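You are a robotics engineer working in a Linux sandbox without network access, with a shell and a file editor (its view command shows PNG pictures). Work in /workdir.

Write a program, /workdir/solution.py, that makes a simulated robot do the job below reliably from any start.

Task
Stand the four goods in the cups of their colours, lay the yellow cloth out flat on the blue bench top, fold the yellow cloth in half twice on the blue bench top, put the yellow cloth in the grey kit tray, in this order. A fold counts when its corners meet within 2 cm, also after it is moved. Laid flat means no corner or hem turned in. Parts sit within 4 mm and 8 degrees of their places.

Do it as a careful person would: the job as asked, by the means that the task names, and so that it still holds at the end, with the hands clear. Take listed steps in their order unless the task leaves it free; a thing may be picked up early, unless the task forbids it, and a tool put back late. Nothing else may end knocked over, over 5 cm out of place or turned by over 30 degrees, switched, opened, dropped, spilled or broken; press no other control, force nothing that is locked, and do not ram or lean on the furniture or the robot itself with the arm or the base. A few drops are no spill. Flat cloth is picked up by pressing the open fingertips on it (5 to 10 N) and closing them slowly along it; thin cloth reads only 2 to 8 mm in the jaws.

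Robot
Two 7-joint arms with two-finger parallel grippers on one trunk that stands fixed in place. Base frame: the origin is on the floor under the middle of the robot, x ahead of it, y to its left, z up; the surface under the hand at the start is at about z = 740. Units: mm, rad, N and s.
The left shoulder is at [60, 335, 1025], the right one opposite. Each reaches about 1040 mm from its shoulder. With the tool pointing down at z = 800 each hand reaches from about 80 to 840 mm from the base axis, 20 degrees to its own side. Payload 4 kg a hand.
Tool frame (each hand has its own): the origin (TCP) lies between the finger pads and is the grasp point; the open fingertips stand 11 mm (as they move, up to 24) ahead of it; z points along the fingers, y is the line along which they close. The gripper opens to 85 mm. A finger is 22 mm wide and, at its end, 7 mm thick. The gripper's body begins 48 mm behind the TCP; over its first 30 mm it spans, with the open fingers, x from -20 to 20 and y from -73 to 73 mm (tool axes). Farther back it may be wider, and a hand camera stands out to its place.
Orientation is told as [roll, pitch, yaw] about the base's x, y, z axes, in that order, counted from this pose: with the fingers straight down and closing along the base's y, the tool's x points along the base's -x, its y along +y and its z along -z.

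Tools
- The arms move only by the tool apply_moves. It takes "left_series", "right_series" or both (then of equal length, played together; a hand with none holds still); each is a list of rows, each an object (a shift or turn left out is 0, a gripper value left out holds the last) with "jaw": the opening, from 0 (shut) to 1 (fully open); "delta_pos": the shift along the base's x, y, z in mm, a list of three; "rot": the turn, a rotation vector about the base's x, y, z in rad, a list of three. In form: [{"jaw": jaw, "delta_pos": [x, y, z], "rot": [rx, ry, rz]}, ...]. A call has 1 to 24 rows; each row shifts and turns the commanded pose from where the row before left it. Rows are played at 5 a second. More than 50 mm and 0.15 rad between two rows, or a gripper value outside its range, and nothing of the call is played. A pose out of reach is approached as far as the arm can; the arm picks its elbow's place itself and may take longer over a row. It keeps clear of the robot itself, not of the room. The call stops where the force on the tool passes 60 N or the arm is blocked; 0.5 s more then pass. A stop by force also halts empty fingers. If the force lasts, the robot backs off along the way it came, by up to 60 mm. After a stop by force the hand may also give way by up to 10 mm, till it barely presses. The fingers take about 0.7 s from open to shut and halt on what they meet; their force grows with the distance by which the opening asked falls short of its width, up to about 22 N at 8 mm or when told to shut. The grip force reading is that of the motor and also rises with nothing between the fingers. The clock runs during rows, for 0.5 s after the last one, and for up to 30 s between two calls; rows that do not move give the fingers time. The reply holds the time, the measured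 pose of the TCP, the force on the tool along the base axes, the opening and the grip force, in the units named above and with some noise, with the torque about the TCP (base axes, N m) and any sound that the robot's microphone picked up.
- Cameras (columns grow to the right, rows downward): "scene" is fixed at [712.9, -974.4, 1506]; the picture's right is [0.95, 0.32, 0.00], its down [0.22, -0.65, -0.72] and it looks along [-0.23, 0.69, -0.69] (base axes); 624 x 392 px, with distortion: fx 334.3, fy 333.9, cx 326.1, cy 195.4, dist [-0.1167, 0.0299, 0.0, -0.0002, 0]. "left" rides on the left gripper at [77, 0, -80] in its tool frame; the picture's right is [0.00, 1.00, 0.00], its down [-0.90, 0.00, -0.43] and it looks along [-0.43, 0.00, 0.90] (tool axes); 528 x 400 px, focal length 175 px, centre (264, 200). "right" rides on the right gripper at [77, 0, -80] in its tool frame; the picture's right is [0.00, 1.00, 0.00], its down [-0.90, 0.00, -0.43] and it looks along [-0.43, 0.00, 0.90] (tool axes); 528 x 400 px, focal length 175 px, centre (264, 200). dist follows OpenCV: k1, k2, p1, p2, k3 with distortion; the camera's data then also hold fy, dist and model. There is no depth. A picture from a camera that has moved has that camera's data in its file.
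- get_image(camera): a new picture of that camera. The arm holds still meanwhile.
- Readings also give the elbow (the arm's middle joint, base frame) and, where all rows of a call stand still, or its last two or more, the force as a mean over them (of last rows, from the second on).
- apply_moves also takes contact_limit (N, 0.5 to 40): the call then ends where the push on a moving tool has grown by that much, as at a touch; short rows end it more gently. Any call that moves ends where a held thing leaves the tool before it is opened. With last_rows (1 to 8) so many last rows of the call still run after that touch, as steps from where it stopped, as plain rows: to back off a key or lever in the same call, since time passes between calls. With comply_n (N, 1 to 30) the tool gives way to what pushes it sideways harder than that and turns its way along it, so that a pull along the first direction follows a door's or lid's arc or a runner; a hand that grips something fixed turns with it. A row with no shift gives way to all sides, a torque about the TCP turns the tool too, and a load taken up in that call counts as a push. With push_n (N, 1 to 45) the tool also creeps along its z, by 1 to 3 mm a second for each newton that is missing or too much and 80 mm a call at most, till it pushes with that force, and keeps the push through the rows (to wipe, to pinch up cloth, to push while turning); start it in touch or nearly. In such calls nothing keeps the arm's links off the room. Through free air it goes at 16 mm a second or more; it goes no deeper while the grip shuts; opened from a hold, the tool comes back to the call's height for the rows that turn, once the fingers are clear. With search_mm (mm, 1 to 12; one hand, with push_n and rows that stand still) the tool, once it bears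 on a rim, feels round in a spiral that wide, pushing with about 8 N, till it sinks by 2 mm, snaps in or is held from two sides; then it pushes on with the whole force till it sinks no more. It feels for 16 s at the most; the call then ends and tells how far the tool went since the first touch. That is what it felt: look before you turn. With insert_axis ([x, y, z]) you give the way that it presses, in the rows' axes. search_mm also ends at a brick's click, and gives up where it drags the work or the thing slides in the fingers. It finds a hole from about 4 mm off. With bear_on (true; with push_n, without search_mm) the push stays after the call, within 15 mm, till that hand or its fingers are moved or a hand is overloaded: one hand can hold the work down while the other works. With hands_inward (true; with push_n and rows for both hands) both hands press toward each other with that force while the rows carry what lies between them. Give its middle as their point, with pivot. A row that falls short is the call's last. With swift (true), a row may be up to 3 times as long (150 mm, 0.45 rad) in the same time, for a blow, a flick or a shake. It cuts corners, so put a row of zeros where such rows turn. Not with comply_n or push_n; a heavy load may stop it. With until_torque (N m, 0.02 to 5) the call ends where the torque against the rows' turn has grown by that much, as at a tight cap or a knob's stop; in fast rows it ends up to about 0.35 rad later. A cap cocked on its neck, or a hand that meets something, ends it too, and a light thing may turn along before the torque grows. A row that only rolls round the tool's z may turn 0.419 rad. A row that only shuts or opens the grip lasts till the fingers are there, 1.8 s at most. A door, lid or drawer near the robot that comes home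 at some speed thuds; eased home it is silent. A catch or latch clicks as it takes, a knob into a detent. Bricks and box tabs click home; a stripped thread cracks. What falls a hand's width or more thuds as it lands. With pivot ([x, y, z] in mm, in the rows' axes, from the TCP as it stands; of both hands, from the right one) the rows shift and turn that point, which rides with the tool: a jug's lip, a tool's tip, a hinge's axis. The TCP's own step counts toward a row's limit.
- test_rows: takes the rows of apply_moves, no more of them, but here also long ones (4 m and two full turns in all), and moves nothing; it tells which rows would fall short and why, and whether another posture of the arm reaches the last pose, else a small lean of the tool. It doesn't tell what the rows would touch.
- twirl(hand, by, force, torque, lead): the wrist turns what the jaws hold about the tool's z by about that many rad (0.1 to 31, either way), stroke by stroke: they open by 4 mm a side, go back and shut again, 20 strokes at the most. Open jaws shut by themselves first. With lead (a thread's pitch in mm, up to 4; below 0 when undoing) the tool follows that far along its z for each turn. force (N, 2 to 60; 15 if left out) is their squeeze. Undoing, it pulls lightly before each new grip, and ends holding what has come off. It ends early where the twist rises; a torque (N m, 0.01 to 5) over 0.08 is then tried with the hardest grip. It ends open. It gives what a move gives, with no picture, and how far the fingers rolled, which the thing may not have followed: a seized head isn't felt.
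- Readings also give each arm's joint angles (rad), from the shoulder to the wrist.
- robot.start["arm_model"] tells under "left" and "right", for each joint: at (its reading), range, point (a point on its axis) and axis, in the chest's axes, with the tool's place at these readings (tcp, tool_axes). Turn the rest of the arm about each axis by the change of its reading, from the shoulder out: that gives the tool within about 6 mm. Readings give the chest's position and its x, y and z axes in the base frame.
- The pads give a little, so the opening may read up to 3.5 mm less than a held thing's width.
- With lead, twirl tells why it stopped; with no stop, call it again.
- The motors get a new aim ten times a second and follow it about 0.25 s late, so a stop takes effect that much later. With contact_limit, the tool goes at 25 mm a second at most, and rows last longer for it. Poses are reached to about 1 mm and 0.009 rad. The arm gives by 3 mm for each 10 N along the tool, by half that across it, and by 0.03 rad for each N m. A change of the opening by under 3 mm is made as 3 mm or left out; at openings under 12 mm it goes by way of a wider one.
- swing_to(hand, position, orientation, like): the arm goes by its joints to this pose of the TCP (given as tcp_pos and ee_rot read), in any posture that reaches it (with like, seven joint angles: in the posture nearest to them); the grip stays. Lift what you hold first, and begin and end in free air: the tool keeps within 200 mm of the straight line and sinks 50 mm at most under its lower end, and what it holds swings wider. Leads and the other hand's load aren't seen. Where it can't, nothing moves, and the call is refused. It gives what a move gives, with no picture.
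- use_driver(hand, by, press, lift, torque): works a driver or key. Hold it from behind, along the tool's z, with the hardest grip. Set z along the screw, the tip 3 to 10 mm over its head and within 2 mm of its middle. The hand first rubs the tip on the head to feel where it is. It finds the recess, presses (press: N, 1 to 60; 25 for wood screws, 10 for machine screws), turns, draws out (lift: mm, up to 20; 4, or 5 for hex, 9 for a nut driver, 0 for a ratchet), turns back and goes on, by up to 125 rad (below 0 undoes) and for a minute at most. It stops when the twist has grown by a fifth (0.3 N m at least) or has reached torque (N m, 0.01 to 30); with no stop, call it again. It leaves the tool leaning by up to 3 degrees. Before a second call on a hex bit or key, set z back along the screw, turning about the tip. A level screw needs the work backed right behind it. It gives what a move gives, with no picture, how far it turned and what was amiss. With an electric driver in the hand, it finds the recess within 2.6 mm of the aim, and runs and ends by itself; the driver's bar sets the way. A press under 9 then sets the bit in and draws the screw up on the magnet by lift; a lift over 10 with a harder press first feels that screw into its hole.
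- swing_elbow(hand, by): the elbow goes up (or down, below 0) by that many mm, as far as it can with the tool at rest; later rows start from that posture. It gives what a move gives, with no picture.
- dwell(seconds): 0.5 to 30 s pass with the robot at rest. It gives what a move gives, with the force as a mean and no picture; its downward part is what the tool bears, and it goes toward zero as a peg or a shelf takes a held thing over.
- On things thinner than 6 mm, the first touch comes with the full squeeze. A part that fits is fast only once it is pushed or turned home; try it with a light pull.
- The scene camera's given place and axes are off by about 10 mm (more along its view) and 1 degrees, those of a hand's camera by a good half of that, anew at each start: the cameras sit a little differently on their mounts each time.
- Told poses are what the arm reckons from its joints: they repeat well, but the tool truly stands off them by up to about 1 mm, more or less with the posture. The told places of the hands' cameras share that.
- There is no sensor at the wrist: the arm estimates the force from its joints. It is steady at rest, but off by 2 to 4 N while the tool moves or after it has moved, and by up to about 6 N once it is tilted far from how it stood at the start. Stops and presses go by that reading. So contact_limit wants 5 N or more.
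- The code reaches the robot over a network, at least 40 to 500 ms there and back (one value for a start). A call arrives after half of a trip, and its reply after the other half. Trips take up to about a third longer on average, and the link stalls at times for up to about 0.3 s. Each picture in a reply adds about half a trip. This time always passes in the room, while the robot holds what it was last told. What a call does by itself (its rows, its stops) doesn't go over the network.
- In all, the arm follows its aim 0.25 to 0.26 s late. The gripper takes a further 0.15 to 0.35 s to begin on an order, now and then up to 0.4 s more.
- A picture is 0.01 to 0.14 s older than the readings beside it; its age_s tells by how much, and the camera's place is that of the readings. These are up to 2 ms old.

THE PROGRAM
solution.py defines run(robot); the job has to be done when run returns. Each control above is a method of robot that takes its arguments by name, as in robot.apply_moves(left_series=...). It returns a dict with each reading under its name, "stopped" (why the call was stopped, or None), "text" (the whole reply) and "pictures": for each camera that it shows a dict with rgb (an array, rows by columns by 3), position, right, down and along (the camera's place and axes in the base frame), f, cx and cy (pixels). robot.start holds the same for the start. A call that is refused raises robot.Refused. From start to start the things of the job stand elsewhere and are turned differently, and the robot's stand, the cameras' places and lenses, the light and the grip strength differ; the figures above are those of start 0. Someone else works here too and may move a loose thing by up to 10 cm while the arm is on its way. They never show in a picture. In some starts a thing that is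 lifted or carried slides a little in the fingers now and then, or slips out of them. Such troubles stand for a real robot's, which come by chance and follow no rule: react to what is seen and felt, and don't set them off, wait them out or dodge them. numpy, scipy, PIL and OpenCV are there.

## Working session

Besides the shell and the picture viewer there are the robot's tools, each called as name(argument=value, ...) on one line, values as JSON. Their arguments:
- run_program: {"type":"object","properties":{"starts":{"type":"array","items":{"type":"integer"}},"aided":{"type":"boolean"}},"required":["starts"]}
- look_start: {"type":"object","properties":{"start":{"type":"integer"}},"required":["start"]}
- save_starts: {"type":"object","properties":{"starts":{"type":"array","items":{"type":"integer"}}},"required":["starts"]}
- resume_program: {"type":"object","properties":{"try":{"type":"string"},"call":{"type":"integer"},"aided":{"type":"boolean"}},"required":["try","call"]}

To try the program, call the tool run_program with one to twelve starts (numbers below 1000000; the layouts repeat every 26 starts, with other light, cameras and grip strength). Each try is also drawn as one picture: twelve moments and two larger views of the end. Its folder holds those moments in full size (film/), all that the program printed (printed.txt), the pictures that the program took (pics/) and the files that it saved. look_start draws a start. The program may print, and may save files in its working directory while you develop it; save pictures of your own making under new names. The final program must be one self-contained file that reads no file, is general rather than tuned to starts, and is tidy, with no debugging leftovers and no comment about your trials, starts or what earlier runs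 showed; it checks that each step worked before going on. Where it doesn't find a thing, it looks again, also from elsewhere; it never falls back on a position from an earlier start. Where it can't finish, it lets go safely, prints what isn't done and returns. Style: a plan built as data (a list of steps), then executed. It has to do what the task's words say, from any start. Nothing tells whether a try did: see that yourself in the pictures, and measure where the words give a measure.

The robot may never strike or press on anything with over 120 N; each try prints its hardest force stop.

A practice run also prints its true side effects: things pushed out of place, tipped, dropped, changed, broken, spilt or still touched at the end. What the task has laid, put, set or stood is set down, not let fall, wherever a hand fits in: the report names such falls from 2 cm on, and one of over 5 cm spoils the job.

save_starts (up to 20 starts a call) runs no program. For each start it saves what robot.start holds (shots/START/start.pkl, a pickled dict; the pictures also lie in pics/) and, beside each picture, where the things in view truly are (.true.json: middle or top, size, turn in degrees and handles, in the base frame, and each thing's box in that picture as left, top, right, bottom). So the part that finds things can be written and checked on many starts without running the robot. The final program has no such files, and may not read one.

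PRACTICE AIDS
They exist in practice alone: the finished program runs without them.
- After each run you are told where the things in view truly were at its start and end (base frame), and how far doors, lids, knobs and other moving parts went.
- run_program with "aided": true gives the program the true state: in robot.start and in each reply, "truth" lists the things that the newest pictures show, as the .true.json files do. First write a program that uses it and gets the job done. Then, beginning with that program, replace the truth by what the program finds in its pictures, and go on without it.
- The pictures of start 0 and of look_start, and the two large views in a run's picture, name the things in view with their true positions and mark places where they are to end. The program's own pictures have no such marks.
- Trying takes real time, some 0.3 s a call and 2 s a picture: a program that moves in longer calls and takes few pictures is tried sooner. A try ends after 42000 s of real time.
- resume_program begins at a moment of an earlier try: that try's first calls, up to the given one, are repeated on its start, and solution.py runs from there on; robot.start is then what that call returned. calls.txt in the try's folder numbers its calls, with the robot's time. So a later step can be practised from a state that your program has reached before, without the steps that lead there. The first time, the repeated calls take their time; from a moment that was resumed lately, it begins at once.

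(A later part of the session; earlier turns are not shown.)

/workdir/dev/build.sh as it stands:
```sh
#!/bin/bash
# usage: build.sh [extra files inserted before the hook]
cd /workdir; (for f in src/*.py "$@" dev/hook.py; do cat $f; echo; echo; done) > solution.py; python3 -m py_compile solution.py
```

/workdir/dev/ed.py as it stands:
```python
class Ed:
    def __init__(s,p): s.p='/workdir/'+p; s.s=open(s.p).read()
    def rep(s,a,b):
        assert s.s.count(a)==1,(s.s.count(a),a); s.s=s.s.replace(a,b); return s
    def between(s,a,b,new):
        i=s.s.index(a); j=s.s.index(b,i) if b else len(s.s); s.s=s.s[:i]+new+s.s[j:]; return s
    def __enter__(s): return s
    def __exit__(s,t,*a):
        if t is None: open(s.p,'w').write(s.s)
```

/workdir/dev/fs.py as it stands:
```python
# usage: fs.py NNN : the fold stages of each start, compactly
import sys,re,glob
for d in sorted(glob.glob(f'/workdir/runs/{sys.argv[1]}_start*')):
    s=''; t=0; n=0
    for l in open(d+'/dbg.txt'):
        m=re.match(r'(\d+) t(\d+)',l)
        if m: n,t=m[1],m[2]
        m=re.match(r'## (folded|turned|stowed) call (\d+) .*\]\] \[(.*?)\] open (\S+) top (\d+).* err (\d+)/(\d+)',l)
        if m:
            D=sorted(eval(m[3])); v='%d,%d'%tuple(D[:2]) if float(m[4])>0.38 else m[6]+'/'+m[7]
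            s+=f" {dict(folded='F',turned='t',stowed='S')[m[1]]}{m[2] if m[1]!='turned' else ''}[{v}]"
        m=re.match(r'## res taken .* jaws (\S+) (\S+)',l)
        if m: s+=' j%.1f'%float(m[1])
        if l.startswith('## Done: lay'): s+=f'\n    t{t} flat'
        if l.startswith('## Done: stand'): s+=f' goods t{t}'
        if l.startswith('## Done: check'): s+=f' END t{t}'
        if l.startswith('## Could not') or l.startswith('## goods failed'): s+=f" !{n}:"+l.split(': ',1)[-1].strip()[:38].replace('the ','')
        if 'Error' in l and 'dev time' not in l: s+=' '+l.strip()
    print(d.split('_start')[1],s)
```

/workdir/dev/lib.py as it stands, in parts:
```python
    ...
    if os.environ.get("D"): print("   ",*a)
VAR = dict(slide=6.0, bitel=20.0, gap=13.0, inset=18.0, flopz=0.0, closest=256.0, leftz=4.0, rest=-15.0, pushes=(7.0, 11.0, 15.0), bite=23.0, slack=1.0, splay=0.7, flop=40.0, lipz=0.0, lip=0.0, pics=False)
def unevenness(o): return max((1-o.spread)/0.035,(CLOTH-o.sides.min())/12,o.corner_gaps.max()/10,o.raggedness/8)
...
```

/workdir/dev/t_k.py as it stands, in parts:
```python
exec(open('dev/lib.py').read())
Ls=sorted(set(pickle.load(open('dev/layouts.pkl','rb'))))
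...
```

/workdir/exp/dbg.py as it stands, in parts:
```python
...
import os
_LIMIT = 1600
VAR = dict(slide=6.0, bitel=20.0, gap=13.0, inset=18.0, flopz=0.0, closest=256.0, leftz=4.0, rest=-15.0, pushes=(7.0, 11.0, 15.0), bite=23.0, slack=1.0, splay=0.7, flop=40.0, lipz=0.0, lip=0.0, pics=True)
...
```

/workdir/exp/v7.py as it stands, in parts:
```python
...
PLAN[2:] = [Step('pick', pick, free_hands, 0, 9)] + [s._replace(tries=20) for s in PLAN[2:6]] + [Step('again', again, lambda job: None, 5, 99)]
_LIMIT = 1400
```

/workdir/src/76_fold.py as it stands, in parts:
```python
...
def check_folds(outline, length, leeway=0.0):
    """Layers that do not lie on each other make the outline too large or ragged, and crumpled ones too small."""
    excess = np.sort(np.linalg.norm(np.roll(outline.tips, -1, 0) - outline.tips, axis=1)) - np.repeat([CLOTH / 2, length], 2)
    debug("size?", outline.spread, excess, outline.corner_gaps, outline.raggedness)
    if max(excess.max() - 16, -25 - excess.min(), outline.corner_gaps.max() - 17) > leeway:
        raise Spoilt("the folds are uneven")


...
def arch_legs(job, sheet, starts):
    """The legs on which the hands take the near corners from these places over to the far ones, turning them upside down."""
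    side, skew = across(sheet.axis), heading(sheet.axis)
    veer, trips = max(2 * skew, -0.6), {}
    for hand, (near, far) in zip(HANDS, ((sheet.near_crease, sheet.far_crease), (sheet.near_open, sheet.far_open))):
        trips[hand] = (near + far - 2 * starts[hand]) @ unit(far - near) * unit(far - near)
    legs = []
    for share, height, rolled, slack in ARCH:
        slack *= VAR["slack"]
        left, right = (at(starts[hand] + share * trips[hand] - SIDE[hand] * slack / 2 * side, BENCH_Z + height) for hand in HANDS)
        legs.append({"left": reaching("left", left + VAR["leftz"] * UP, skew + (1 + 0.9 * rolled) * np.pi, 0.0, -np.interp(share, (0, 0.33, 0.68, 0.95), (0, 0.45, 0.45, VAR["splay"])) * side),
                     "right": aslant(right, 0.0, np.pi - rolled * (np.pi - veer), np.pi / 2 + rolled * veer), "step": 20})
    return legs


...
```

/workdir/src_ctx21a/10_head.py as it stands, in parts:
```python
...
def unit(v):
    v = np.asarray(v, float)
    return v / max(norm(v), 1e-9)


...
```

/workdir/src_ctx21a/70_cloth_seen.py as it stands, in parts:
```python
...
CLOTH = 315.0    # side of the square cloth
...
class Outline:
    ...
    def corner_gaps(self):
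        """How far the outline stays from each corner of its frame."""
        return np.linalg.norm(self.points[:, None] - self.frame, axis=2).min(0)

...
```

View /workdir/view/a.png

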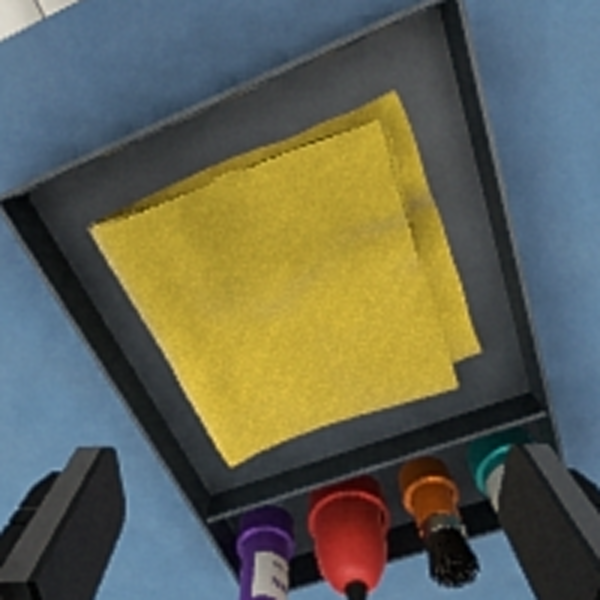

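```bash
cd /workdir && python3 - <<'E'
import sys; sys.path.insert(0,'dev')
from ed import Ed
with Ed('src/76_fold.py') as e:
    e.between('# Hanging cloth curls toward','\n\nclass Sheet','''# Hanging cloth curls toward its underside, so it is laid upside down and its flanks fall open. Its tip then leans ahead,
# and is swept back along the tray's floor before the hand goes down.
ASCENT = [(15, 45, 0.3), (70, 130, 0.9), (130, 255, 1.3)]
DESCENT = [(262, 255, 1.3), (262, 190, 1.3), (180, 181, 1.35), (148, 150, 1.5), (95, 106, 1.9), (42, 60, 2.5), (0, 11, np.pi)]
''')
E
sed -n 1,200p dev/mock2.py | head -70; timeout 550 python3 dev/mock2.py 2>&1 | tail -30 | cut -c1-200
```

```text
# kinematic dry run of the cloth stage with scripted outlines: catches code errors, reports reach and arm gaps
import sys,os; os.chdir('/tmp'); src=open('/workdir/solution.py').read(); exec(compile(src,'solution.py','exec'))
def poly(P):
    P=np.array(P,float); return Outline(np.concatenate([np.linspace(a,b,60,endpoint=False) for a,b in zip(P,np.roll(P,-1,0))]))
def rect(c,d,l,w): return poly([c+d*a*l/2+across(d)*b*w/2 for a,b in ((-1,-1),(1,-1),(1,1),(-1,1))])
import pickle; MODEL=pickle.load(open('/workdir/dev/ik.pkl','rb'))[0]
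class R:
    class Refused(Exception): pass
    def __init__(s):
        s.c={h:Chain(MODEL[h],[0,0,1025]) for h in HANDS}; s.q={h:s.c[h].at.copy() for h in HANDS}; s.swings=0
        s.p={h:s.c[h].tcp+[0,0,1025] for h in HANDS}; s.r={h:np.array(MODEL[h]['tool_axes']).T for h in HANDS}; s.w={h:85.0 for h in HANDS}; s.start=s.read(); s.worst={}; s.rows=0
    def read(s):
        d={'stopped':None,'t':0,'arm_model':MODEL,'chest position':[0,0,1025]}
        for h in HANDS:
            d[h+'_tcp_pos']=s.p[h].tolist(); d[h+'_ee_rot']=Rotation.from_matrix(s.r[h]@FINGERS_DOWN).as_euler('xyz'); d[h+'_gripper_width']=max(s.w[h],4)
            d[h+'_joint angles']=s.q[h].tolist(); d[h+'_contact_force']=[0,0,0]; d[h+'_elbow']=s.c[h].frames(s.q[h])[0][3]
        return d
    def settle(s,h):
        c=s.c[h]; Q=np.eye(3)
        for own in turn(c.axes*(s.q[h]-c.at)[:,None]): Q=Q@own
        Q=Q@np.array(MODEL[h]['tool_axes']).T; s.q[h]=c.after(s.q[h],dict(delta_pos=s.p[h]-c.frames(s.q[h])[2],rot=Rotation.from_matrix(s.r[h]@Q.T).as_rotvec()))
    def swing_elbow(s,hand,by):
        c=s.c[hand]; s.swings+=1
        for _ in range(200):
            P,A,t=c.frames(s.q[hand]); n=np.linalg.svd(np.c_[np.cross(A,t-P)/1000,A].T)[2][-1]*0.03
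            z=[c.frames(s.q[hand]+k*n)[0][3][2] for k in (0,1,-1)]; k=np.argmax(z)
            if k==0: break
            s.q[hand]=s.q[hand]+n*(0,1,-1)[k]
        s.settle(hand); return s.read()
    def swing_to(s,hand,**k):
        print(' SWING',hand,end=''); s.q[hand]=s.c[hand].at.copy(); s.p[hand]=s.c[hand].tcp+[0,0,1025]; s.r[hand]=np.array(MODEL[hand]['tool_axes']).T; return s.read()
    def apply_moves(s,**k):
        n=len(k.get('left_series') or k['right_series']); assert n<=24
        for i in range(n):
            s.rows+=1
            for h in HANDS:
                if h+'_series' in k:
                    row=k[h+'_series'][i]; assert norm(row['delta_pos'])<=50 and norm(row['rot'])<=0.15
                    s.p[h]=s.p[h]+row['delta_pos']; s.r[h]=turn(row['rot'])@s.r[h]; s.w[h]=row.get('jaw',s.w[h]/85)*85
                    s.q[h]=s.c[h].after(s.q[h],row); s.settle(h)
                a=posture(h,s.p[h],s.r[h]); q=s.q[h]; lim=np.minimum(q-s.c[h].ranges[:,0],s.c[h].ranges[:,1]-q)
                for key,v in (('span',735-a.span),('j%d'%(lim.argmin()+1),100*lim.min()+8),('q2',100*q[1]+12),('q6',100*q[5]-10),('wall',job.bench.left-s.c[h].frames(q)[0][3][1]-55),('low',hand_corners(Pose(s.p[h],s.r[h],s.w[h]))[:,2].min()-740)): s.worst[h[0]+key]=min(s.worst.get(h[0]+key,999),v)
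            g=arm_gap({h:Pose(s.p[h],s.r[h]) for h in HANDS})
            if g<s.worst.get('gap',999): s.GP=(s.p['left'].round(),s.p['right'].round())
            s.worst['gap']=min(s.worst.get('gap',999),arm_gap({h:Pose(s.p[h],s.r[h]) for h in HANDS}))
        return s.read()

def report(label):
    print(' ',label,{k:round(float(v)) for k,v in rob.worst.items() if v<(-35 if k=='rlow' else -8 if k=='llow' else 0 if k[1:]=='span' else 8 if k=='gap' else 15)} or '',f'sw{rob.swings}',rob.GP if rob.worst.get('gap',99)<8 else '',end=''); rob.worst.clear(); rob.swings=0
def debug(*a): pass
def note(*a): pass
def debug_tell(*a): pass
def debug_look(job,h,label):
    report(label)
    if os.environ.get('Q'): print(rob.q['right'].round(2))
C={}
_slide=plan_slide
def plan_slide(job,goals,angle):
    t=time.time(); g,path=_slide(job,goals,angle); C['c']=g-3*unit(g-C['c']); C['d']=along(heading(C['d'])+angle-0.04*np.sign(angle))
    if os.environ.get('Q'): print('slide',list(path[0]),g.round(),round(angle,2),max(slant(p) for q in path for p in q.values()),round(time.time()-t,2))
    return g,path
import time
_pa=press_along
def press_along(job,path):
    _pa(job,path)
    if job.arms.pos('right')[2]<800 and 'right' not in path[0]: C['c']=C['c']+0.9*(path[-1]['left'].pos-path[0]['left'].pos)[:2]
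def trace_cloth(view,level=0): return rect(C['c'],C['d'],157,C['l']),True
_leave=leave_corner
def leave_corner(job,rise):
    _leave(job,rise)
216 544  under  sw3   fed  sw0   taken  sw0   pinched {'lj4': 13} sw0  y0 247 lean 0.24  down {'rj5': 6} sw3   down  sw0   F  sw0   under  sw1   fed  sw0   taken  sw0  [slope 1.10 way 2.88 ease 4 roll
216 544  under  sw0   fed  sw0   taken  sw0   pinched {'lj4': 14} sw0  y0 207 lean 0.24  down  sw2   down  sw1   F  sw0   under  sw2   fed  sw0   taken  sw0  [slope 1.10 way -1.94 ease 16 roll 323 cle
266 494  under  sw0   fed  sw0   taken  sw0   pinched  sw0  y0 177 lean 0.16  down  sw1   down  sw1   F  sw1   under  sw2   fed  sw0   taken  sw0  [slope 1.10 way -1.94 ease 19 roll 340 clear 0]  hang
266 544  under  sw0   fed  sw0   taken  sw0   pinched  sw0  y0 177 lean 0.16  down  sw1   down  sw1   F  sw1   under  sw2   fed  sw0   taken  sw0  [slope 0.85 way -1.94 ease 31 roll 337 clear 0]  hang
316 494  under  sw0   fed  sw0   taken  sw0   pinched  sw0  y0 127 lean 0.08  down  sw2   down  sw0   F  sw0   under  sw2   fed  sw0   taken  sw0  [slope 1.10 way 1.20 ease 24 roll 130 clear 0]  hangi
316 544  under  sw0   fed  sw0   taken  sw0   pinched  sw0  y0 127 lean 0.08  down  sw2   down  sw0   F  sw0   under  sw2   fed  sw0   taken  sw0  [slope 0.85 way 1.20 ease 19 roll 134 clear 0]  hangi
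316 644  under  sw2   fed  sw0   taken  sw0   pinched  sw0  y0 147 lean 0.08  down  sw2   down  sw0   F  sw1   under  sw2   fed  sw0   taken  sw0  [slope 0.85 way 1.20 ease 4 roll 141 clear 0]  hangin
366 494  under  sw2   fed  sw0   taken  sw0   pinched  sw0  y0 7 lean 0.00  down  sw1   down  sw0   F  sw1   under  sw2   fed  sw0   taken  sw0  [slope 1.10 way 1.20 ease 46 roll 104 clear 0]  hanging
366 544  under  sw2   fed  sw0   taken  sw0   pinched  sw0  y0 47 lean 0.00  down  sw1   down  sw0   F {'rq6': 3} sw1   under  sw2   fed  sw0   taken  sw0  [slope 1.10 way 1.20 ease 38 roll 105 clear 
366 594  under  sw2   fed  sw0   taken  sw0   pinched  sw0  y0 97 lean 0.00  down  sw2   down  sw0   F  sw0   under  sw2   fed  sw0   taken  sw0  [slope 1.10 way 1.20 ease 20 roll 106 clear 0]  hangin
416 494  under  sw2   fed  sw0   taken  sw0   pinched  sw0  y0 7 lean 0.00  down  sw1   down  sw0   F  sw0   under  sw2   fed  sw0   taken  sw0  [slope 1.10 way 1.20 ease 78 roll 78 clear 0]  hanging 
416 544  under  sw2   fed  sw0   taken  sw0   pinched  sw0  y0 47 lean 0.00  down  sw1   down  sw0   F  sw0   under  sw3   fed  sw0   taken  sw0  [slope 1.10 way 1.20 ease 78 roll 78 clear 0]  hanging
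416 644  under  sw2   fed  sw0   taken  sw0   pinched  sw0  y0 147 lean 0.00  down  sw2   down  sw0   F  sw0   under  sw2   fed  sw0   taken  sw0  [slope 1.10 way 1.20 ease 58 roll 72 clear 0]  hangin
```

```bash
cd /workdir && dev/build.sh exp/dbg.py && timeout 550 python3 dev/mock2.py 2>&1 | sed -E 's/^([0-9]+ [0-9]+).*(\[slope.*)/\1 \2/' | cut -c1-170
```

```text
216 544 [slope 1.10 way 2.88 ease 13 roll 166 clear 0]  hanging  sw1   down  sw0   S  sw2 
216 544 [slope 1.10 way -1.94 ease 18 roll 323 clear 0]  hanging  sw1   down  sw0   S  sw0 
266 494 [slope 1.10 way -1.94 ease 19 roll 340 clear 0]  hanging  sw1   down  sw0   S  sw0 
266 544 [slope 0.85 way -1.94 ease 30 roll 337 clear 0]  hanging  sw1   down  sw0   S  sw0 
316 494 [slope 0.85 way -1.94 ease 25 roll 320 clear 0]  hanging  sw1   down  sw0   S  sw0 
316 544 [slope 0.85 way -1.94 ease 10 roll 327 clear 0]  hanging  sw1   down  sw0   S  sw0 
316 644 [slope 0.60 way 1.20 ease 33 roll 141 clear 0]  hanging {'rq2': 5} sw1   down {'rq2': 10} sw1   S {'rq2': 8} sw0 
366 494 [slope 1.10 way 1.20 ease 11 roll 104 clear 0]  hanging  sw0   down  sw0   S  sw2 
366 544 [slope 0.85 way 1.20 ease 17 roll 105 clear 0]  hanging  sw0   down  sw0   S  sw2 
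366 594 [slope 0.85 way 1.20 ease 12 roll 106 clear 0]  hanging  sw0   down  sw0   S  sw0 
416 494 [slope 1.10 way 1.20 ease 54 roll 78 clear 0]  hanging  sw0   down  sw0   S  sw2 
416 544 [slope 1.10 way 1.20 ease 36 roll 78 clear 0]  hanging  sw0   down  sw1   S  sw0 
416 644 [slope 1.10 way 1.20 ease 22 roll 72 clear 0]  hanging  sw0   down  sw0   S  sw0 
```

```bash
cd /workdir && python3 - <<'E'
import sys; sys.path.insert(0,'dev')
from ed import Ed
with Ed('src/76_fold.py') as e:
    e.rep("trips[hand] = (near + far - 2 * starts[hand]) @ unit(far - near) * unit(far - near)",
          "trips[hand] = ((near + far - 2 * starts[hand]) @ unit(far - near) + VAR[\"trip\"]) * unit(far - near)")
    e.rep("outline.corner_gaps.max() - 17) > leeway:","outline.corner_gaps.max() - 17) > leeway + VAR[\"lee\"] * (length < CLOTH):")
for f in ('exp/dbg.py','dev/lib.py'):
    with Ed(f) as e: e.rep("lipz=0.0, lip=0.0","trip=5.0, lee=8.0")
with Ed('exp/dbg.py') as e: e.rep("_LIMIT = 1600","_LIMIT = 1400")
E
dev/build.sh exp/dbg.py && timeout 300 python3 dev/mock2.py 2>&1 | grep -c " S " ; cp -r src src_ctx21b
```

```text
13
```

run_program(starts=[130,131,132,133,134,135,136,137,138,139,141,142], aided=true)

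```text
start 130: the program ran to its end; ended at 1401 s after 578 calls; force stops 0; side effects: ck cloth is still touched; picture: runs/097_start130/film.png
truly, at the start (base frame, mm): teal spray bottle middle [541.0, -56.0, 794.0], turned -56.0 degrees; orange keyboard brush middle [745.0, -133.0, 779.0], turned 116.0 degrees; red air blower middle [387.0, -106.0, 796.0], turned -158.0 degrees; purple swab tube middle [469.0, -104.0, 786.0], turned 141.0 degrees; yellow cloth middle [554.0, 109.0, 761.0], its own corners [[528.0, 75.0, 741.0], [626.0, 55.0, 741.0], [534.0, 49.0, 741.0], [510.0, 249.0, 741.0]], 24% lying open; blue bench top top [555.0, -55.0, 740.0], turned -90.0 degrees; grey kit tray top [429.0, -345.0, 744.0], turned -90.0 degrees; grey kit tray middle [465.0, -345.0, 755.0], turned -90.0 degrees
truly, at the end (base frame, mm): teal spray bottle middle [571.0, -266.0, 798.0], turned -78.0 degrees; orange keyboard brush middle [572.0, -316.0, 783.0], turned -121.0 degrees; red air blower middle [572.0, -369.0, 800.0], turned -104.0 degrees; purple swab tube middle [571.0, -426.0, 790.0], turned 147.0 degrees; yellow cloth middle [591.0, 26.0, 742.0], its own corners [[424.0, -118.0, 748.0], [723.0, -130.0, 741.0], [757.0, 170.0, 750.0], [457.0, 189.0, 741.0]], 97% lying open; blue bench top top [555.0, -55.0, 740.0], turned -90.0 degrees; grey kit tray top [429.0, -345.0, 744.0], turned -90.0 degrees; grey kit tray middle [465.0, -345.0, 755.0], turned -90.0 degrees
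CRASH

start 131: the program ran to its end; ended at 1399 s after 714 calls; force stops 0; side effects: none; picture: runs/097_start131/film.png
truly, at the start (base frame, mm): teal spray bottle middle [861.0, -117.0, 794.0], turned 150.0 degrees; orange keyboard brush middle [639.0, -76.0, 779.0], turned 112.0 degrees; red air blower middle [539.0, -30.0, 796.0], turned -55.0 degrees; purple swab tube middle [643.0, -129.0, 786.0], turned 140.0 degrees; yellow cloth middle [659.0, 121.0, 765.0], its own corners [[613.0, 96.0, 741.0], [697.0, 53.0, 741.0], [611.0, 76.0, 775.0], [702.0, 255.0, 743.0]], 23% lying open; blue bench top top [705.0, -5.0, 740.0], turned -90.0 degrees; grey kit tray top [579.0, -295.0, 744.0], turned -90.0 degrees; grey kit tray middle [615.0, -295.0, 755.0], turned -90.0 degrees
truly, at the end (base frame, mm): teal spray bottle middle [722.0, -217.0, 798.0], turned 19.0 degrees; orange keyboard brush middle [722.0, -267.0, 783.0], turned 106.0 degrees; red air blower middle [722.0, -320.0, 800.0], turned -75.0 degrees; purple swab tube middle [722.0, -377.0, 790.0], turned 116.0 degrees; yellow cloth middle [588.0, -291.0, 749.0], its own corners [[666.0, -341.0, 759.0], [665.0, -344.0, 759.0], [674.0, -350.0, 762.0], [665.0, -355.0, 745.0]], 27% lying open; blue bench top top [705.0, -5.0, 740.0], turned -90.0 degrees; grey kit tray top [579.0, -295.0, 744.0], turned -90.0 degrees; grey kit tray middle [615.0, -295.0, 755.0], turned -90.0 degrees; red scrap tray middle [685.0, -770.0, 754.0], turned -90.0 degrees

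start 132: the program ran to its end; ended at 1401 s after 668 calls; force stops 0; side effects: none; picture: runs/097_start132/film.png
truly, at the start (base frame, mm): teal spray bottle middle [706.0, -3.0, 794.0], turned -160.0 degrees; orange keyboard brush middle [465.0, -101.0, 779.0], turned 68.0 degrees; red air blower middle [715.0, -242.0, 796.0], turned 25.0 degrees; purple swab tube middle [556.0, -35.0, 786.0], turned 19.0 degrees; yellow cloth middle [611.0, 158.0, 766.0], its own corners [[584.0, 125.0, 741.0], [682.0, 102.0, 741.0], [579.0, 91.0, 774.0], [604.0, 272.0, 742.0]], 19% lying open; blue bench top top [605.0, -5.0, 740.0], turned -90.0 degrees; grey kit tray top [479.0, -295.0, 744.0], turned -90.0 degrees; grey kit tray middle [515.0, -295.0, 755.0], turned -90.0 degrees
truly, at the end (base frame, mm): teal spray bottle middle [622.0, -217.0, 798.0], turned 32.0 degrees; orange keyboard brush middle [622.0, -267.0, 783.0], turned 46.0 degrees; red air blower middle [622.0, -320.0, 800.0], turned -136.0 degrees; purple swab tube middle [621.0, -377.0, 790.0], turned -16.0 degrees; yellow cloth middle [637.0, 76.0, 742.0], its own corners [[520.0, 263.0, 747.0], [452.0, -43.0, 741.0], [756.0, -108.0, 744.0], [792.0, 172.0, 744.0]], 92% lying open; blue bench top top [605.0, -5.0, 740.0], turned -90.0 degrees; grey kit tray top [479.0, -295.0, 744.0], turned -90.0 degrees; grey kit tray middle [515.0, -295.0, 755.0], turned -90.0 degrees; red scrap tray middle [585.0, -770.0, 754.0], turned -90.0 degrees
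CRASH

start 133: the program ran to its end; ended at 1403 s after 683 calls; force stops 0; side effects: none; picture: runs/097_start133/film.png
truly, at the start (base frame, mm): teal spray bottle middle [714.0, -79.0, 794.0], turned 163.0 degrees; orange keyboard brush middle [592.0, -41.0, 779.0], turned 65.0 degrees; red air blower middle [823.0, -162.0, 796.0], turned 114.0 degrees; purple swab tube middle [428.0, -155.0, 786.0], turned -10.0 degrees; yellow cloth middle [603.0, 101.0, 760.0], its own corners [[558.0, 76.0, 741.0], [634.0, 20.0, 741.0], [564.0, 50.0, 765.0], [645.0, 255.0, 742.0]], 24% lying open; blue bench top top [655.0, -55.0, 740.0], turned -90.0 degrees; grey kit tray top [529.0, -345.0, 744.0], turned -90.0 degrees; grey kit tray middle [565.0, -345.0, 755.0], turned -90.0 degrees
truly, at the end (base frame, mm): teal spray bottle middle [671.0, -268.0, 798.0], turned -12.0 degrees; orange keyboard brush middle [672.0, -317.0, 783.0], turned 37.0 degrees; red air blower middle [671.0, -369.0, 800.0], turned -51.0 degrees; purple swab tube middle [672.0, -427.0, 790.0], turned -45.0 degrees; yellow cloth middle [637.0, -3.0, 743.0], its own corners [[666.0, -160.0, 745.0], [507.0, -161.0, 746.0], [494.0, 152.0, 741.0], [686.0, 139.0, 744.0]], 75% lying open; blue bench top top [655.0, -55.0, 740.0], turned -90.0 degrees; grey kit tray top [529.0, -345.0, 744.0], turned -90.0 degrees; grey kit tray middle [565.0, -345.0, 755.0], turned -90.0 degrees
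CRASH

start 134: the program ran to its end; ended at 1402 s after 621 calls; force stops 0; side effects: none; picture: runs/097_start134/film.png
truly, at the start (base frame, mm): teal spray bottle middle [599.0, -152.0, 794.0], turned 38.0 degrees; orange keyboard brush middle [658.0, -190.0, 779.0], turned -27.0 degrees; red air blower middle [806.0, -264.0, 796.0], turned 120.0 degrees; purple swab tube middle [409.0, -172.0, 786.0], turned -106.0 degrees; yellow cloth middle [564.0, 165.0, 763.0], its own corners [[519.0, 130.0, 741.0], [600.0, 76.0, 741.0], [526.0, 100.0, 776.0], [579.0, 299.0, 742.0]], 22% lying open; blue bench top top [655.0, -55.0, 740.0], turned -90.0 degrees; grey kit tray top [529.0, -345.0, 744.0], turned -90.0 degrees; grey kit tray middle [565.0, -345.0, 755.0], turned -90.0 degrees
truly, at the end (base frame, mm): teal spray bottle middle [673.0, -266.0, 798.0], turned 26.0 degrees; orange keyboard brush middle [672.0, -317.0, 783.0], turned -38.0 degrees; red air blower middle [672.0, -369.0, 800.0], turned -58.0 degrees; purple swab tube middle [672.0, -427.0, 790.0], turned -139.0 degrees; yellow cloth middle [574.0, -15.0, 743.0], its own corners [[739.0, 124.0, 754.0], [710.0, -181.0, 749.0], [425.0, -156.0, 741.0], [447.0, 141.0, 741.0]], 96% lying open; blue bench top top [655.0, -55.0, 740.0], turned -90.0 degrees; grey kit tray top [529.0, -345.0, 744.0], turned -90.0 degrees; grey kit tray middle [565.0, -345.0, 755.0], turned -90.0 degrees
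CRASH

start 135: the program ran to its end; ended at 1353 s after 689 calls; force stops 0; side effects: none; picture: runs/097_start135/film.png
truly, at the start (base frame, mm): teal spray bottle middle [696.0, -45.0, 794.0], turned -1.0 degrees; orange keyboard brush middle [619.0, -188.0, 779.0], turned 175.0 degrees; red air blower middle [736.0, -174.0, 796.0], turned -34.0 degrees; purple swab tube middle [586.0, -87.0, 786.0], turned 108.0 degrees; yellow cloth middle [653.0, 75.0, 765.0], its own corners [[601.0, 59.0, 741.0], [674.0, 0.0, 741.0], [605.0, -6.0, 758.0], [733.0, 206.0, 743.0]], 20% lying open; blue bench top top [705.0, -55.0, 740.0], turned -90.0 degrees; grey kit tray top [579.0, -345.0, 744.0], turned -90.0 degrees; grey kit tray middle [615.0, -345.0, 755.0], turned -90.0 degrees
truly, at the end (base frame, mm): teal spray bottle middle [722.0, -267.0, 798.0], turned 26.0 degrees; orange keyboard brush middle [722.0, -318.0, 783.0], turned 162.0 degrees; red air blower middle [723.0, -369.0, 800.0], turned -28.0 degrees; purple swab tube middle [721.0, -426.0, 790.0], turned 74.0 degrees; yellow cloth middle [586.0, -342.0, 749.0], its own corners [[663.0, -426.0, 751.0], [664.0, -419.0, 745.0], [638.0, -421.0, 752.0], [646.0, -418.0, 755.0]], 27% lying open; blue bench top top [705.0, -55.0, 740.0], turned -90.0 degrees; grey kit tray top [580.0, -345.0, 744.0], turned -90.0 degrees; grey kit tray middle [616.0, -346.0, 755.0], turned -90.0 degrees

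start 136: the program ran to its end; ended at 1404 s after 657 calls; force stops 0; side effects: ck cloth is still touched; picture: runs/097_start136/film.png
truly, at the start (base frame, mm): teal spray bottle middle [492.0, -139.0, 794.0], turned -84.0 degrees; orange keyboard brush middle [713.0, -96.0, 779.0], turned 71.0 degrees; red air blower middle [514.0, -10.0, 796.0], turned 30.0 degrees; purple swab tube middle [562.0, -79.0, 786.0], turned -69.0 degrees; yellow cloth middle [478.0, 134.0, 766.0], its own corners [[439.0, 101.0, 741.0], [524.0, 48.0, 743.0], [441.0, 47.0, 766.0], [475.0, 258.0, 741.0]], 19% lying open; blue bench top top [555.0, -5.0, 740.0], turned -90.0 degrees; grey kit tray top [429.0, -295.0, 744.0], turned -90.0 degrees; grey kit tray middle [465.0, -295.0, 755.0], turned -90.0 degrees
truly, at the end (base frame, mm): teal spray bottle middle [571.0, -216.0, 798.0], turned -95.0 degrees; orange keyboard brush middle [572.0, -266.0, 783.0], turned 60.0 degrees; red air blower middle [572.0, -320.0, 800.0], turned -4.0 degrees; purple swab tube middle [571.0, -377.0, 790.0], turned -77.0 degrees; yellow cloth middle [681.0, 58.0, 752.0], its own corners [[599.0, 66.0, 744.0], [696.0, -136.0, 760.0], [556.0, 90.0, 741.0], [650.0, 193.0, 746.0]], 34% lying open; blue bench top top [555.0, -5.0, 740.0], turned -90.0 degrees; grey kit tray top [429.0, -295.0, 744.0], turned -90.0 degrees; grey kit tray middle [465.0, -295.0, 755.0], turned -90.0 degrees
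CRASH

start 137: the program ran to its end; ended at 1400 s after 695 calls; force stops 0; side effects: none; picture: runs/097_start137/film.png
truly, at the start (base frame, mm): teal spray bottle middle [861.0, -47.0, 794.0], turned 50.0 degrees; orange keyboard brush middle [562.0, 117.0, 779.0], turned 131.0 degrees; red air blower middle [713.0, 16.0, 796.0], turned 170.0 degrees; purple swab tube middle [619.0, 79.0, 786.0], turned -39.0 degrees; yellow cloth middle [659.0, 336.0, 764.0], its own corners [[606.0, 317.0, 741.0], [676.0, 259.0, 741.0], [599.0, 291.0, 755.0], [711.0, 452.0, 741.0]], 19% lying open; blue bench top top [705.0, 95.0, 740.0], turned -90.0 degrees; grey kit tray top [579.0, -195.0, 744.0], turned -90.0 degrees; grey kit tray middle [615.0, -195.0, 755.0], turned -90.0 degrees
truly, at the end (base frame, mm): teal spray bottle middle [656.0, -138.0, 798.0], turned 64.0 degrees; orange keyboard brush middle [733.0, -182.0, 783.0], turned 99.0 degrees; red air blower middle [627.0, -23.0, 759.0], turned 76.0 degrees; purple swab tube middle [724.0, -292.0, 790.0], turned -87.0 degrees; yellow cloth middle [579.0, 261.0, 751.0], its own corners [[588.0, 200.0, 742.0], [533.0, 378.0, 768.0], [486.0, 191.0, 753.0], [633.0, 98.0, 752.0]], 37% lying open; blue bench top top [705.0, 95.0, 740.0], turned -90.0 degrees; grey kit tray top [588.0, -200.0, 744.0], turned -95.0 degrees; grey kit tray middle [624.0, -203.0, 755.0], turned -95.0 degrees; red scrap tray middle [685.0, -670.0, 754.0], turned -90.0 degrees
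CRASH

start 138: the program ran to its end; ended at 1401 s after 642 calls; force stops 0; side effects: none; picture: runs/097_start138/film.png
truly, at the start (base frame, mm): teal spray bottle middle [716.0, -56.0, 794.0], turned 64.0 degrees; orange keyboard brush middle [436.0, -91.0, 779.0], turned 45.0 degrees; red air blower middle [586.0, -94.0, 796.0], turned 13.0 degrees; purple swab tube middle [507.0, -74.0, 786.0], turned -93.0 degrees; yellow cloth middle [658.0, 193.0, 761.0], its own corners [[617.0, 186.0, 741.0], [704.0, 122.0, 741.0], [680.0, 87.0, 785.0], [694.0, 327.0, 742.0]], 22% lying open; blue bench top top [655.0, -5.0, 740.0], turned -90.0 degrees; grey kit tray top [529.0, -295.0, 744.0], turned -90.0 degrees; grey kit tray middle [565.0, -295.0, 755.0], turned -90.0 degrees
truly, at the end (base frame, mm): teal spray bottle middle [671.0, -217.0, 798.0], turned -109.0 degrees; orange keyboard brush middle [672.0, -267.0, 783.0], turned -2.0 degrees; red air blower middle [672.0, -320.0, 800.0], turned 1.0 degrees; purple swab tube middle [672.0, -377.0, 790.0], turned -128.0 degrees; yellow cloth middle [560.0, 48.0, 743.0], its own corners [[415.0, 211.0, 741.0], [424.0, -74.0, 741.0], [712.0, -106.0, 745.0], [691.0, 185.0, 744.0]], 93% lying open; blue bench top top [655.0, -5.0, 740.0], turned -90.0 degrees; grey kit tray top [529.0, -295.0, 744.0], turned -90.0 degrees; grey kit tray middle [565.0, -295.0, 755.0], turned -90.0 degrees
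CRASH

start 139: the program ran to its end; ended at 1409 s after 641 calls; force stops 0; side effects: ck cloth is still touched; picture: runs/097_start139/film.png
truly, at the start (base frame, mm): teal spray bottle middle [551.0, -169.0, 794.0], turned -104.0 degrees; orange keyboard brush middle [537.0, -71.0, 779.0], turned 157.0 degrees; red air blower middle [753.0, -196.0, 796.0], turned 167.0 degrees; purple swab tube middle [441.0, -121.0, 786.0], turned 91.0 degrees; yellow cloth middle [497.0, 89.0, 765.0], its own corners [[461.0, 82.0, 741.0], [534.0, 7.0, 741.0], [455.0, 29.0, 787.0], [540.0, 208.0, 750.0]], 19% lying open; blue bench top top [555.0, -55.0, 740.0], turned -90.0 degrees; grey kit tray top [429.0, -345.0, 744.0], turned -90.0 degrees; grey kit tray middle [465.0, -345.0, 755.0], turned -90.0 degrees
truly, at the end (base frame, mm): teal spray bottle middle [572.0, -267.0, 798.0], turned -143.0 degrees; orange keyboard brush middle [571.0, -318.0, 783.0], turned 130.0 degrees; red air blower middle [569.0, -370.0, 800.0], turned 38.0 degrees; purple swab tube middle [570.0, -427.0, 790.0], turned 51.0 degrees; yellow cloth middle [520.0, -98.0, 743.0], its own corners [[648.0, -247.0, 755.0], [375.0, -177.0, 741.0], [394.0, 71.0, 743.0], [701.0, 19.0, 745.0]], 87% lying open; blue bench top top [555.0, -55.0, 740.0], turned -90.0 degrees; grey kit tray top [429.0, -346.0, 744.0], turned -90.0 degrees; grey kit tray middle [465.0, -346.0, 755.0], turned -90.0 degrees
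CRASH

start 141: the program ran to its end; ended at 630 s after 360 calls; force stops 0; side effects: none; picture: runs/097_start141/film.png
truly, at the start (base frame, mm): teal spray bottle middle [747.0, -89.0, 794.0], turned -22.0 degrees; orange keyboard brush middle [711.0, 30.0, 779.0], turned -175.0 degrees; red air blower middle [868.0, -184.0, 796.0], turned -43.0 degrees; purple swab tube middle [563.0, 39.0, 786.0], turned -96.0 degrees; yellow cloth middle [687.0, 147.0, 763.0], its own corners [[636.0, 131.0, 741.0], [686.0, 51.0, 741.0], [615.0, 101.0, 763.0], [767.0, 224.0, 741.0]], 18% lying open; blue bench top top [705.0, -5.0, 740.0], turned -90.0 degrees; grey kit tray top [579.0, -295.0, 744.0], turned -90.0 degrees; grey kit tray middle [615.0, -295.0, 755.0], turned -90.0 degrees
truly, at the end (base frame, mm): teal spray bottle middle [719.0, -224.0, 798.0], turned 179.0 degrees; orange keyboard brush middle [720.0, -274.0, 783.0], turned -50.0 degrees; red air blower middle [719.0, -327.0, 800.0], turned -99.0 degrees; purple swab tube middle [718.0, -385.0, 790.0], turned -136.0 degrees; yellow cloth middle [582.0, -295.0, 749.0], its own corners [[657.0, -360.0, 750.0], [660.0, -356.0, 747.0], [665.0, -369.0, 748.0], [656.0, -355.0, 752.0]], 27% lying open; blue bench top top [705.0, -5.0, 740.0], turned -90.0 degrees; grey kit tray top [577.0, -301.0, 744.0], turned -91.0 degrees; grey kit tray middle [613.0, -301.0, 755.0], turned -91.0 degrees; red scrap tray middle [685.0, -770.0, 754.0], turned -90.0 degrees

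start 142: the program ran to its end; ended at 1401 s after 659 calls; force stops 0; side effects: none; picture: runs/097_start142/film.png
truly, at the start (base frame, mm): teal spray bottle middle [655.0, 109.0, 794.0], turned -40.0 degrees; orange keyboard brush middle [593.0, -32.0, 779.0], turned 96.0 degrees; red air blower middle [764.0, -57.0, 796.0], turned 41.0 degrees; purple swab tube middle [395.0, -7.0, 786.0], turned 70.0 degrees; yellow cloth middle [595.0, 271.0, 760.0], its own corners [[552.0, 288.0, 741.0], [593.0, 195.0, 741.0], [553.0, 233.0, 779.0], [686.0, 379.0, 744.0]], 22% lying open; blue bench top top [605.0, 95.0, 740.0], turned -90.0 degrees; grey kit tray top [479.0, -195.0, 744.0], turned -90.0 degrees; grey kit tray middle [515.0, -195.0, 755.0], turned -90.0 degrees
truly, at the end (base frame, mm): teal spray bottle middle [621.0, -116.0, 798.0], turned 145.0 degrees; orange keyboard brush middle [622.0, -166.0, 783.0], turned 83.0 degrees; red air blower middle [621.0, -220.0, 800.0], turned -132.0 degrees; purple swab tube middle [622.0, -276.0, 790.0], turned 20.0 degrees; yellow cloth middle [467.0, 152.0, 743.0], its own corners [[592.0, 33.0, 749.0], [592.0, 39.0, 748.0], [298.0, 135.0, 751.0], [306.0, 138.0, 730.0]], 50% lying open; blue bench top top [605.0, 95.0, 740.0], turned -90.0 degrees; grey kit tray top [479.0, -195.0, 744.0], turned -90.0 degrees; grey kit tray middle [515.0, -195.0, 755.0], turned -90.0 degrees
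CRASH
```

```bash
cd /workdir; python3 dev/fs.py 097
```

```text
130  goods t408
    t640 flat F324[10,15] t[11,14] t[12,14] j2.4 !362:stopped in row 16 (left hand): hel !389:folds are uneven.
131  goods t170
    t294 flat F205[5,8] t[5,9] t[6,8] j2.5 !269:fingers missed crease. j2.5 F313[30/30] !312:folds are uneven.
    t1127 flat F590[7,14] t[7,12] t[7,18] j2.8 F648[18/12] t[18/14] t[20/11] t[21/9] j4.0 S711[20/14] END t1398
132  goods t197
    t797 flat F416[15,20] t[15,20] t[15,20] j2.5 F473[20/17] t[22/19] t[21/19] j4.5 S530[34/30] !529:folds are uneven.
133  goods t201
    t403 flat F250[5,21] t[6,21] t[9,22] j3.6 F318[31/31] t[32/32] t[32/32] j3.6 S369[41/41] !368:folds are uneven.
134  goods t198
    t952 flat F448[15,18] t[12,19] t[18,25] j2.4 F503[54/54] !502:folds are uneven.
135  goods t143
    t723 flat F393[6,13] t[6,13] t[8,13] j2.4 F448[42/42] !447:folds are uneven.
    t1114 flat F574[6,13] t[5,12] t[7,12] j2.4 F630[18/18] t[19/19] t[20/19] j4.1 S686[27/26] END t1352
136  goods t145
    t348 flat F208[3,9] t[4,8] t[3,9] j2.3 !265:fingers missed crease. j2.7 !329:fingers missed crease. !353:folds are uneven.
    t999 flat F497[19,28] t[20,27] t[20,27] j1.9 !541:fingers missed corner. t[20,28] !578:folds are uneven.
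137  !389:spray bottle, air blower goods t516
138  goods t167
    t314 flat F204[11,25] t[11,26] t[12,25] j2.3 F256[29/29] t[30/30] t[30/29] j4.0 S311[37/37] !310:folds are uneven.
139  goods t210
    t411 flat F231[9,12] t[9,12] t[9,11] j2.7 F290[16/16] t[15/15] t[15/15] j4.1 S341[20/19] !340:folds are uneven.
    t957 flat F457[17,17] t[17,17] t[17,17] j2.4 F520[36/36] !519:folds are uneven.
141  goods t228
    t388 flat F252[3,4] t[2,4] t[2,4] j2.3 F304[15/10] t[15/11] t[14/13] j4.4 S357[17/17] END t630
142  goods t197
    t450 flat F276[8,10] t[9,9] t[9,10] j2.6 F335[15/11] t[17/17] t[16/13] j5.6 S390[29/29] !389:cloth is not all in tray.
    t1330 flat F641[5,12] t[6,13] t[6,23]
```

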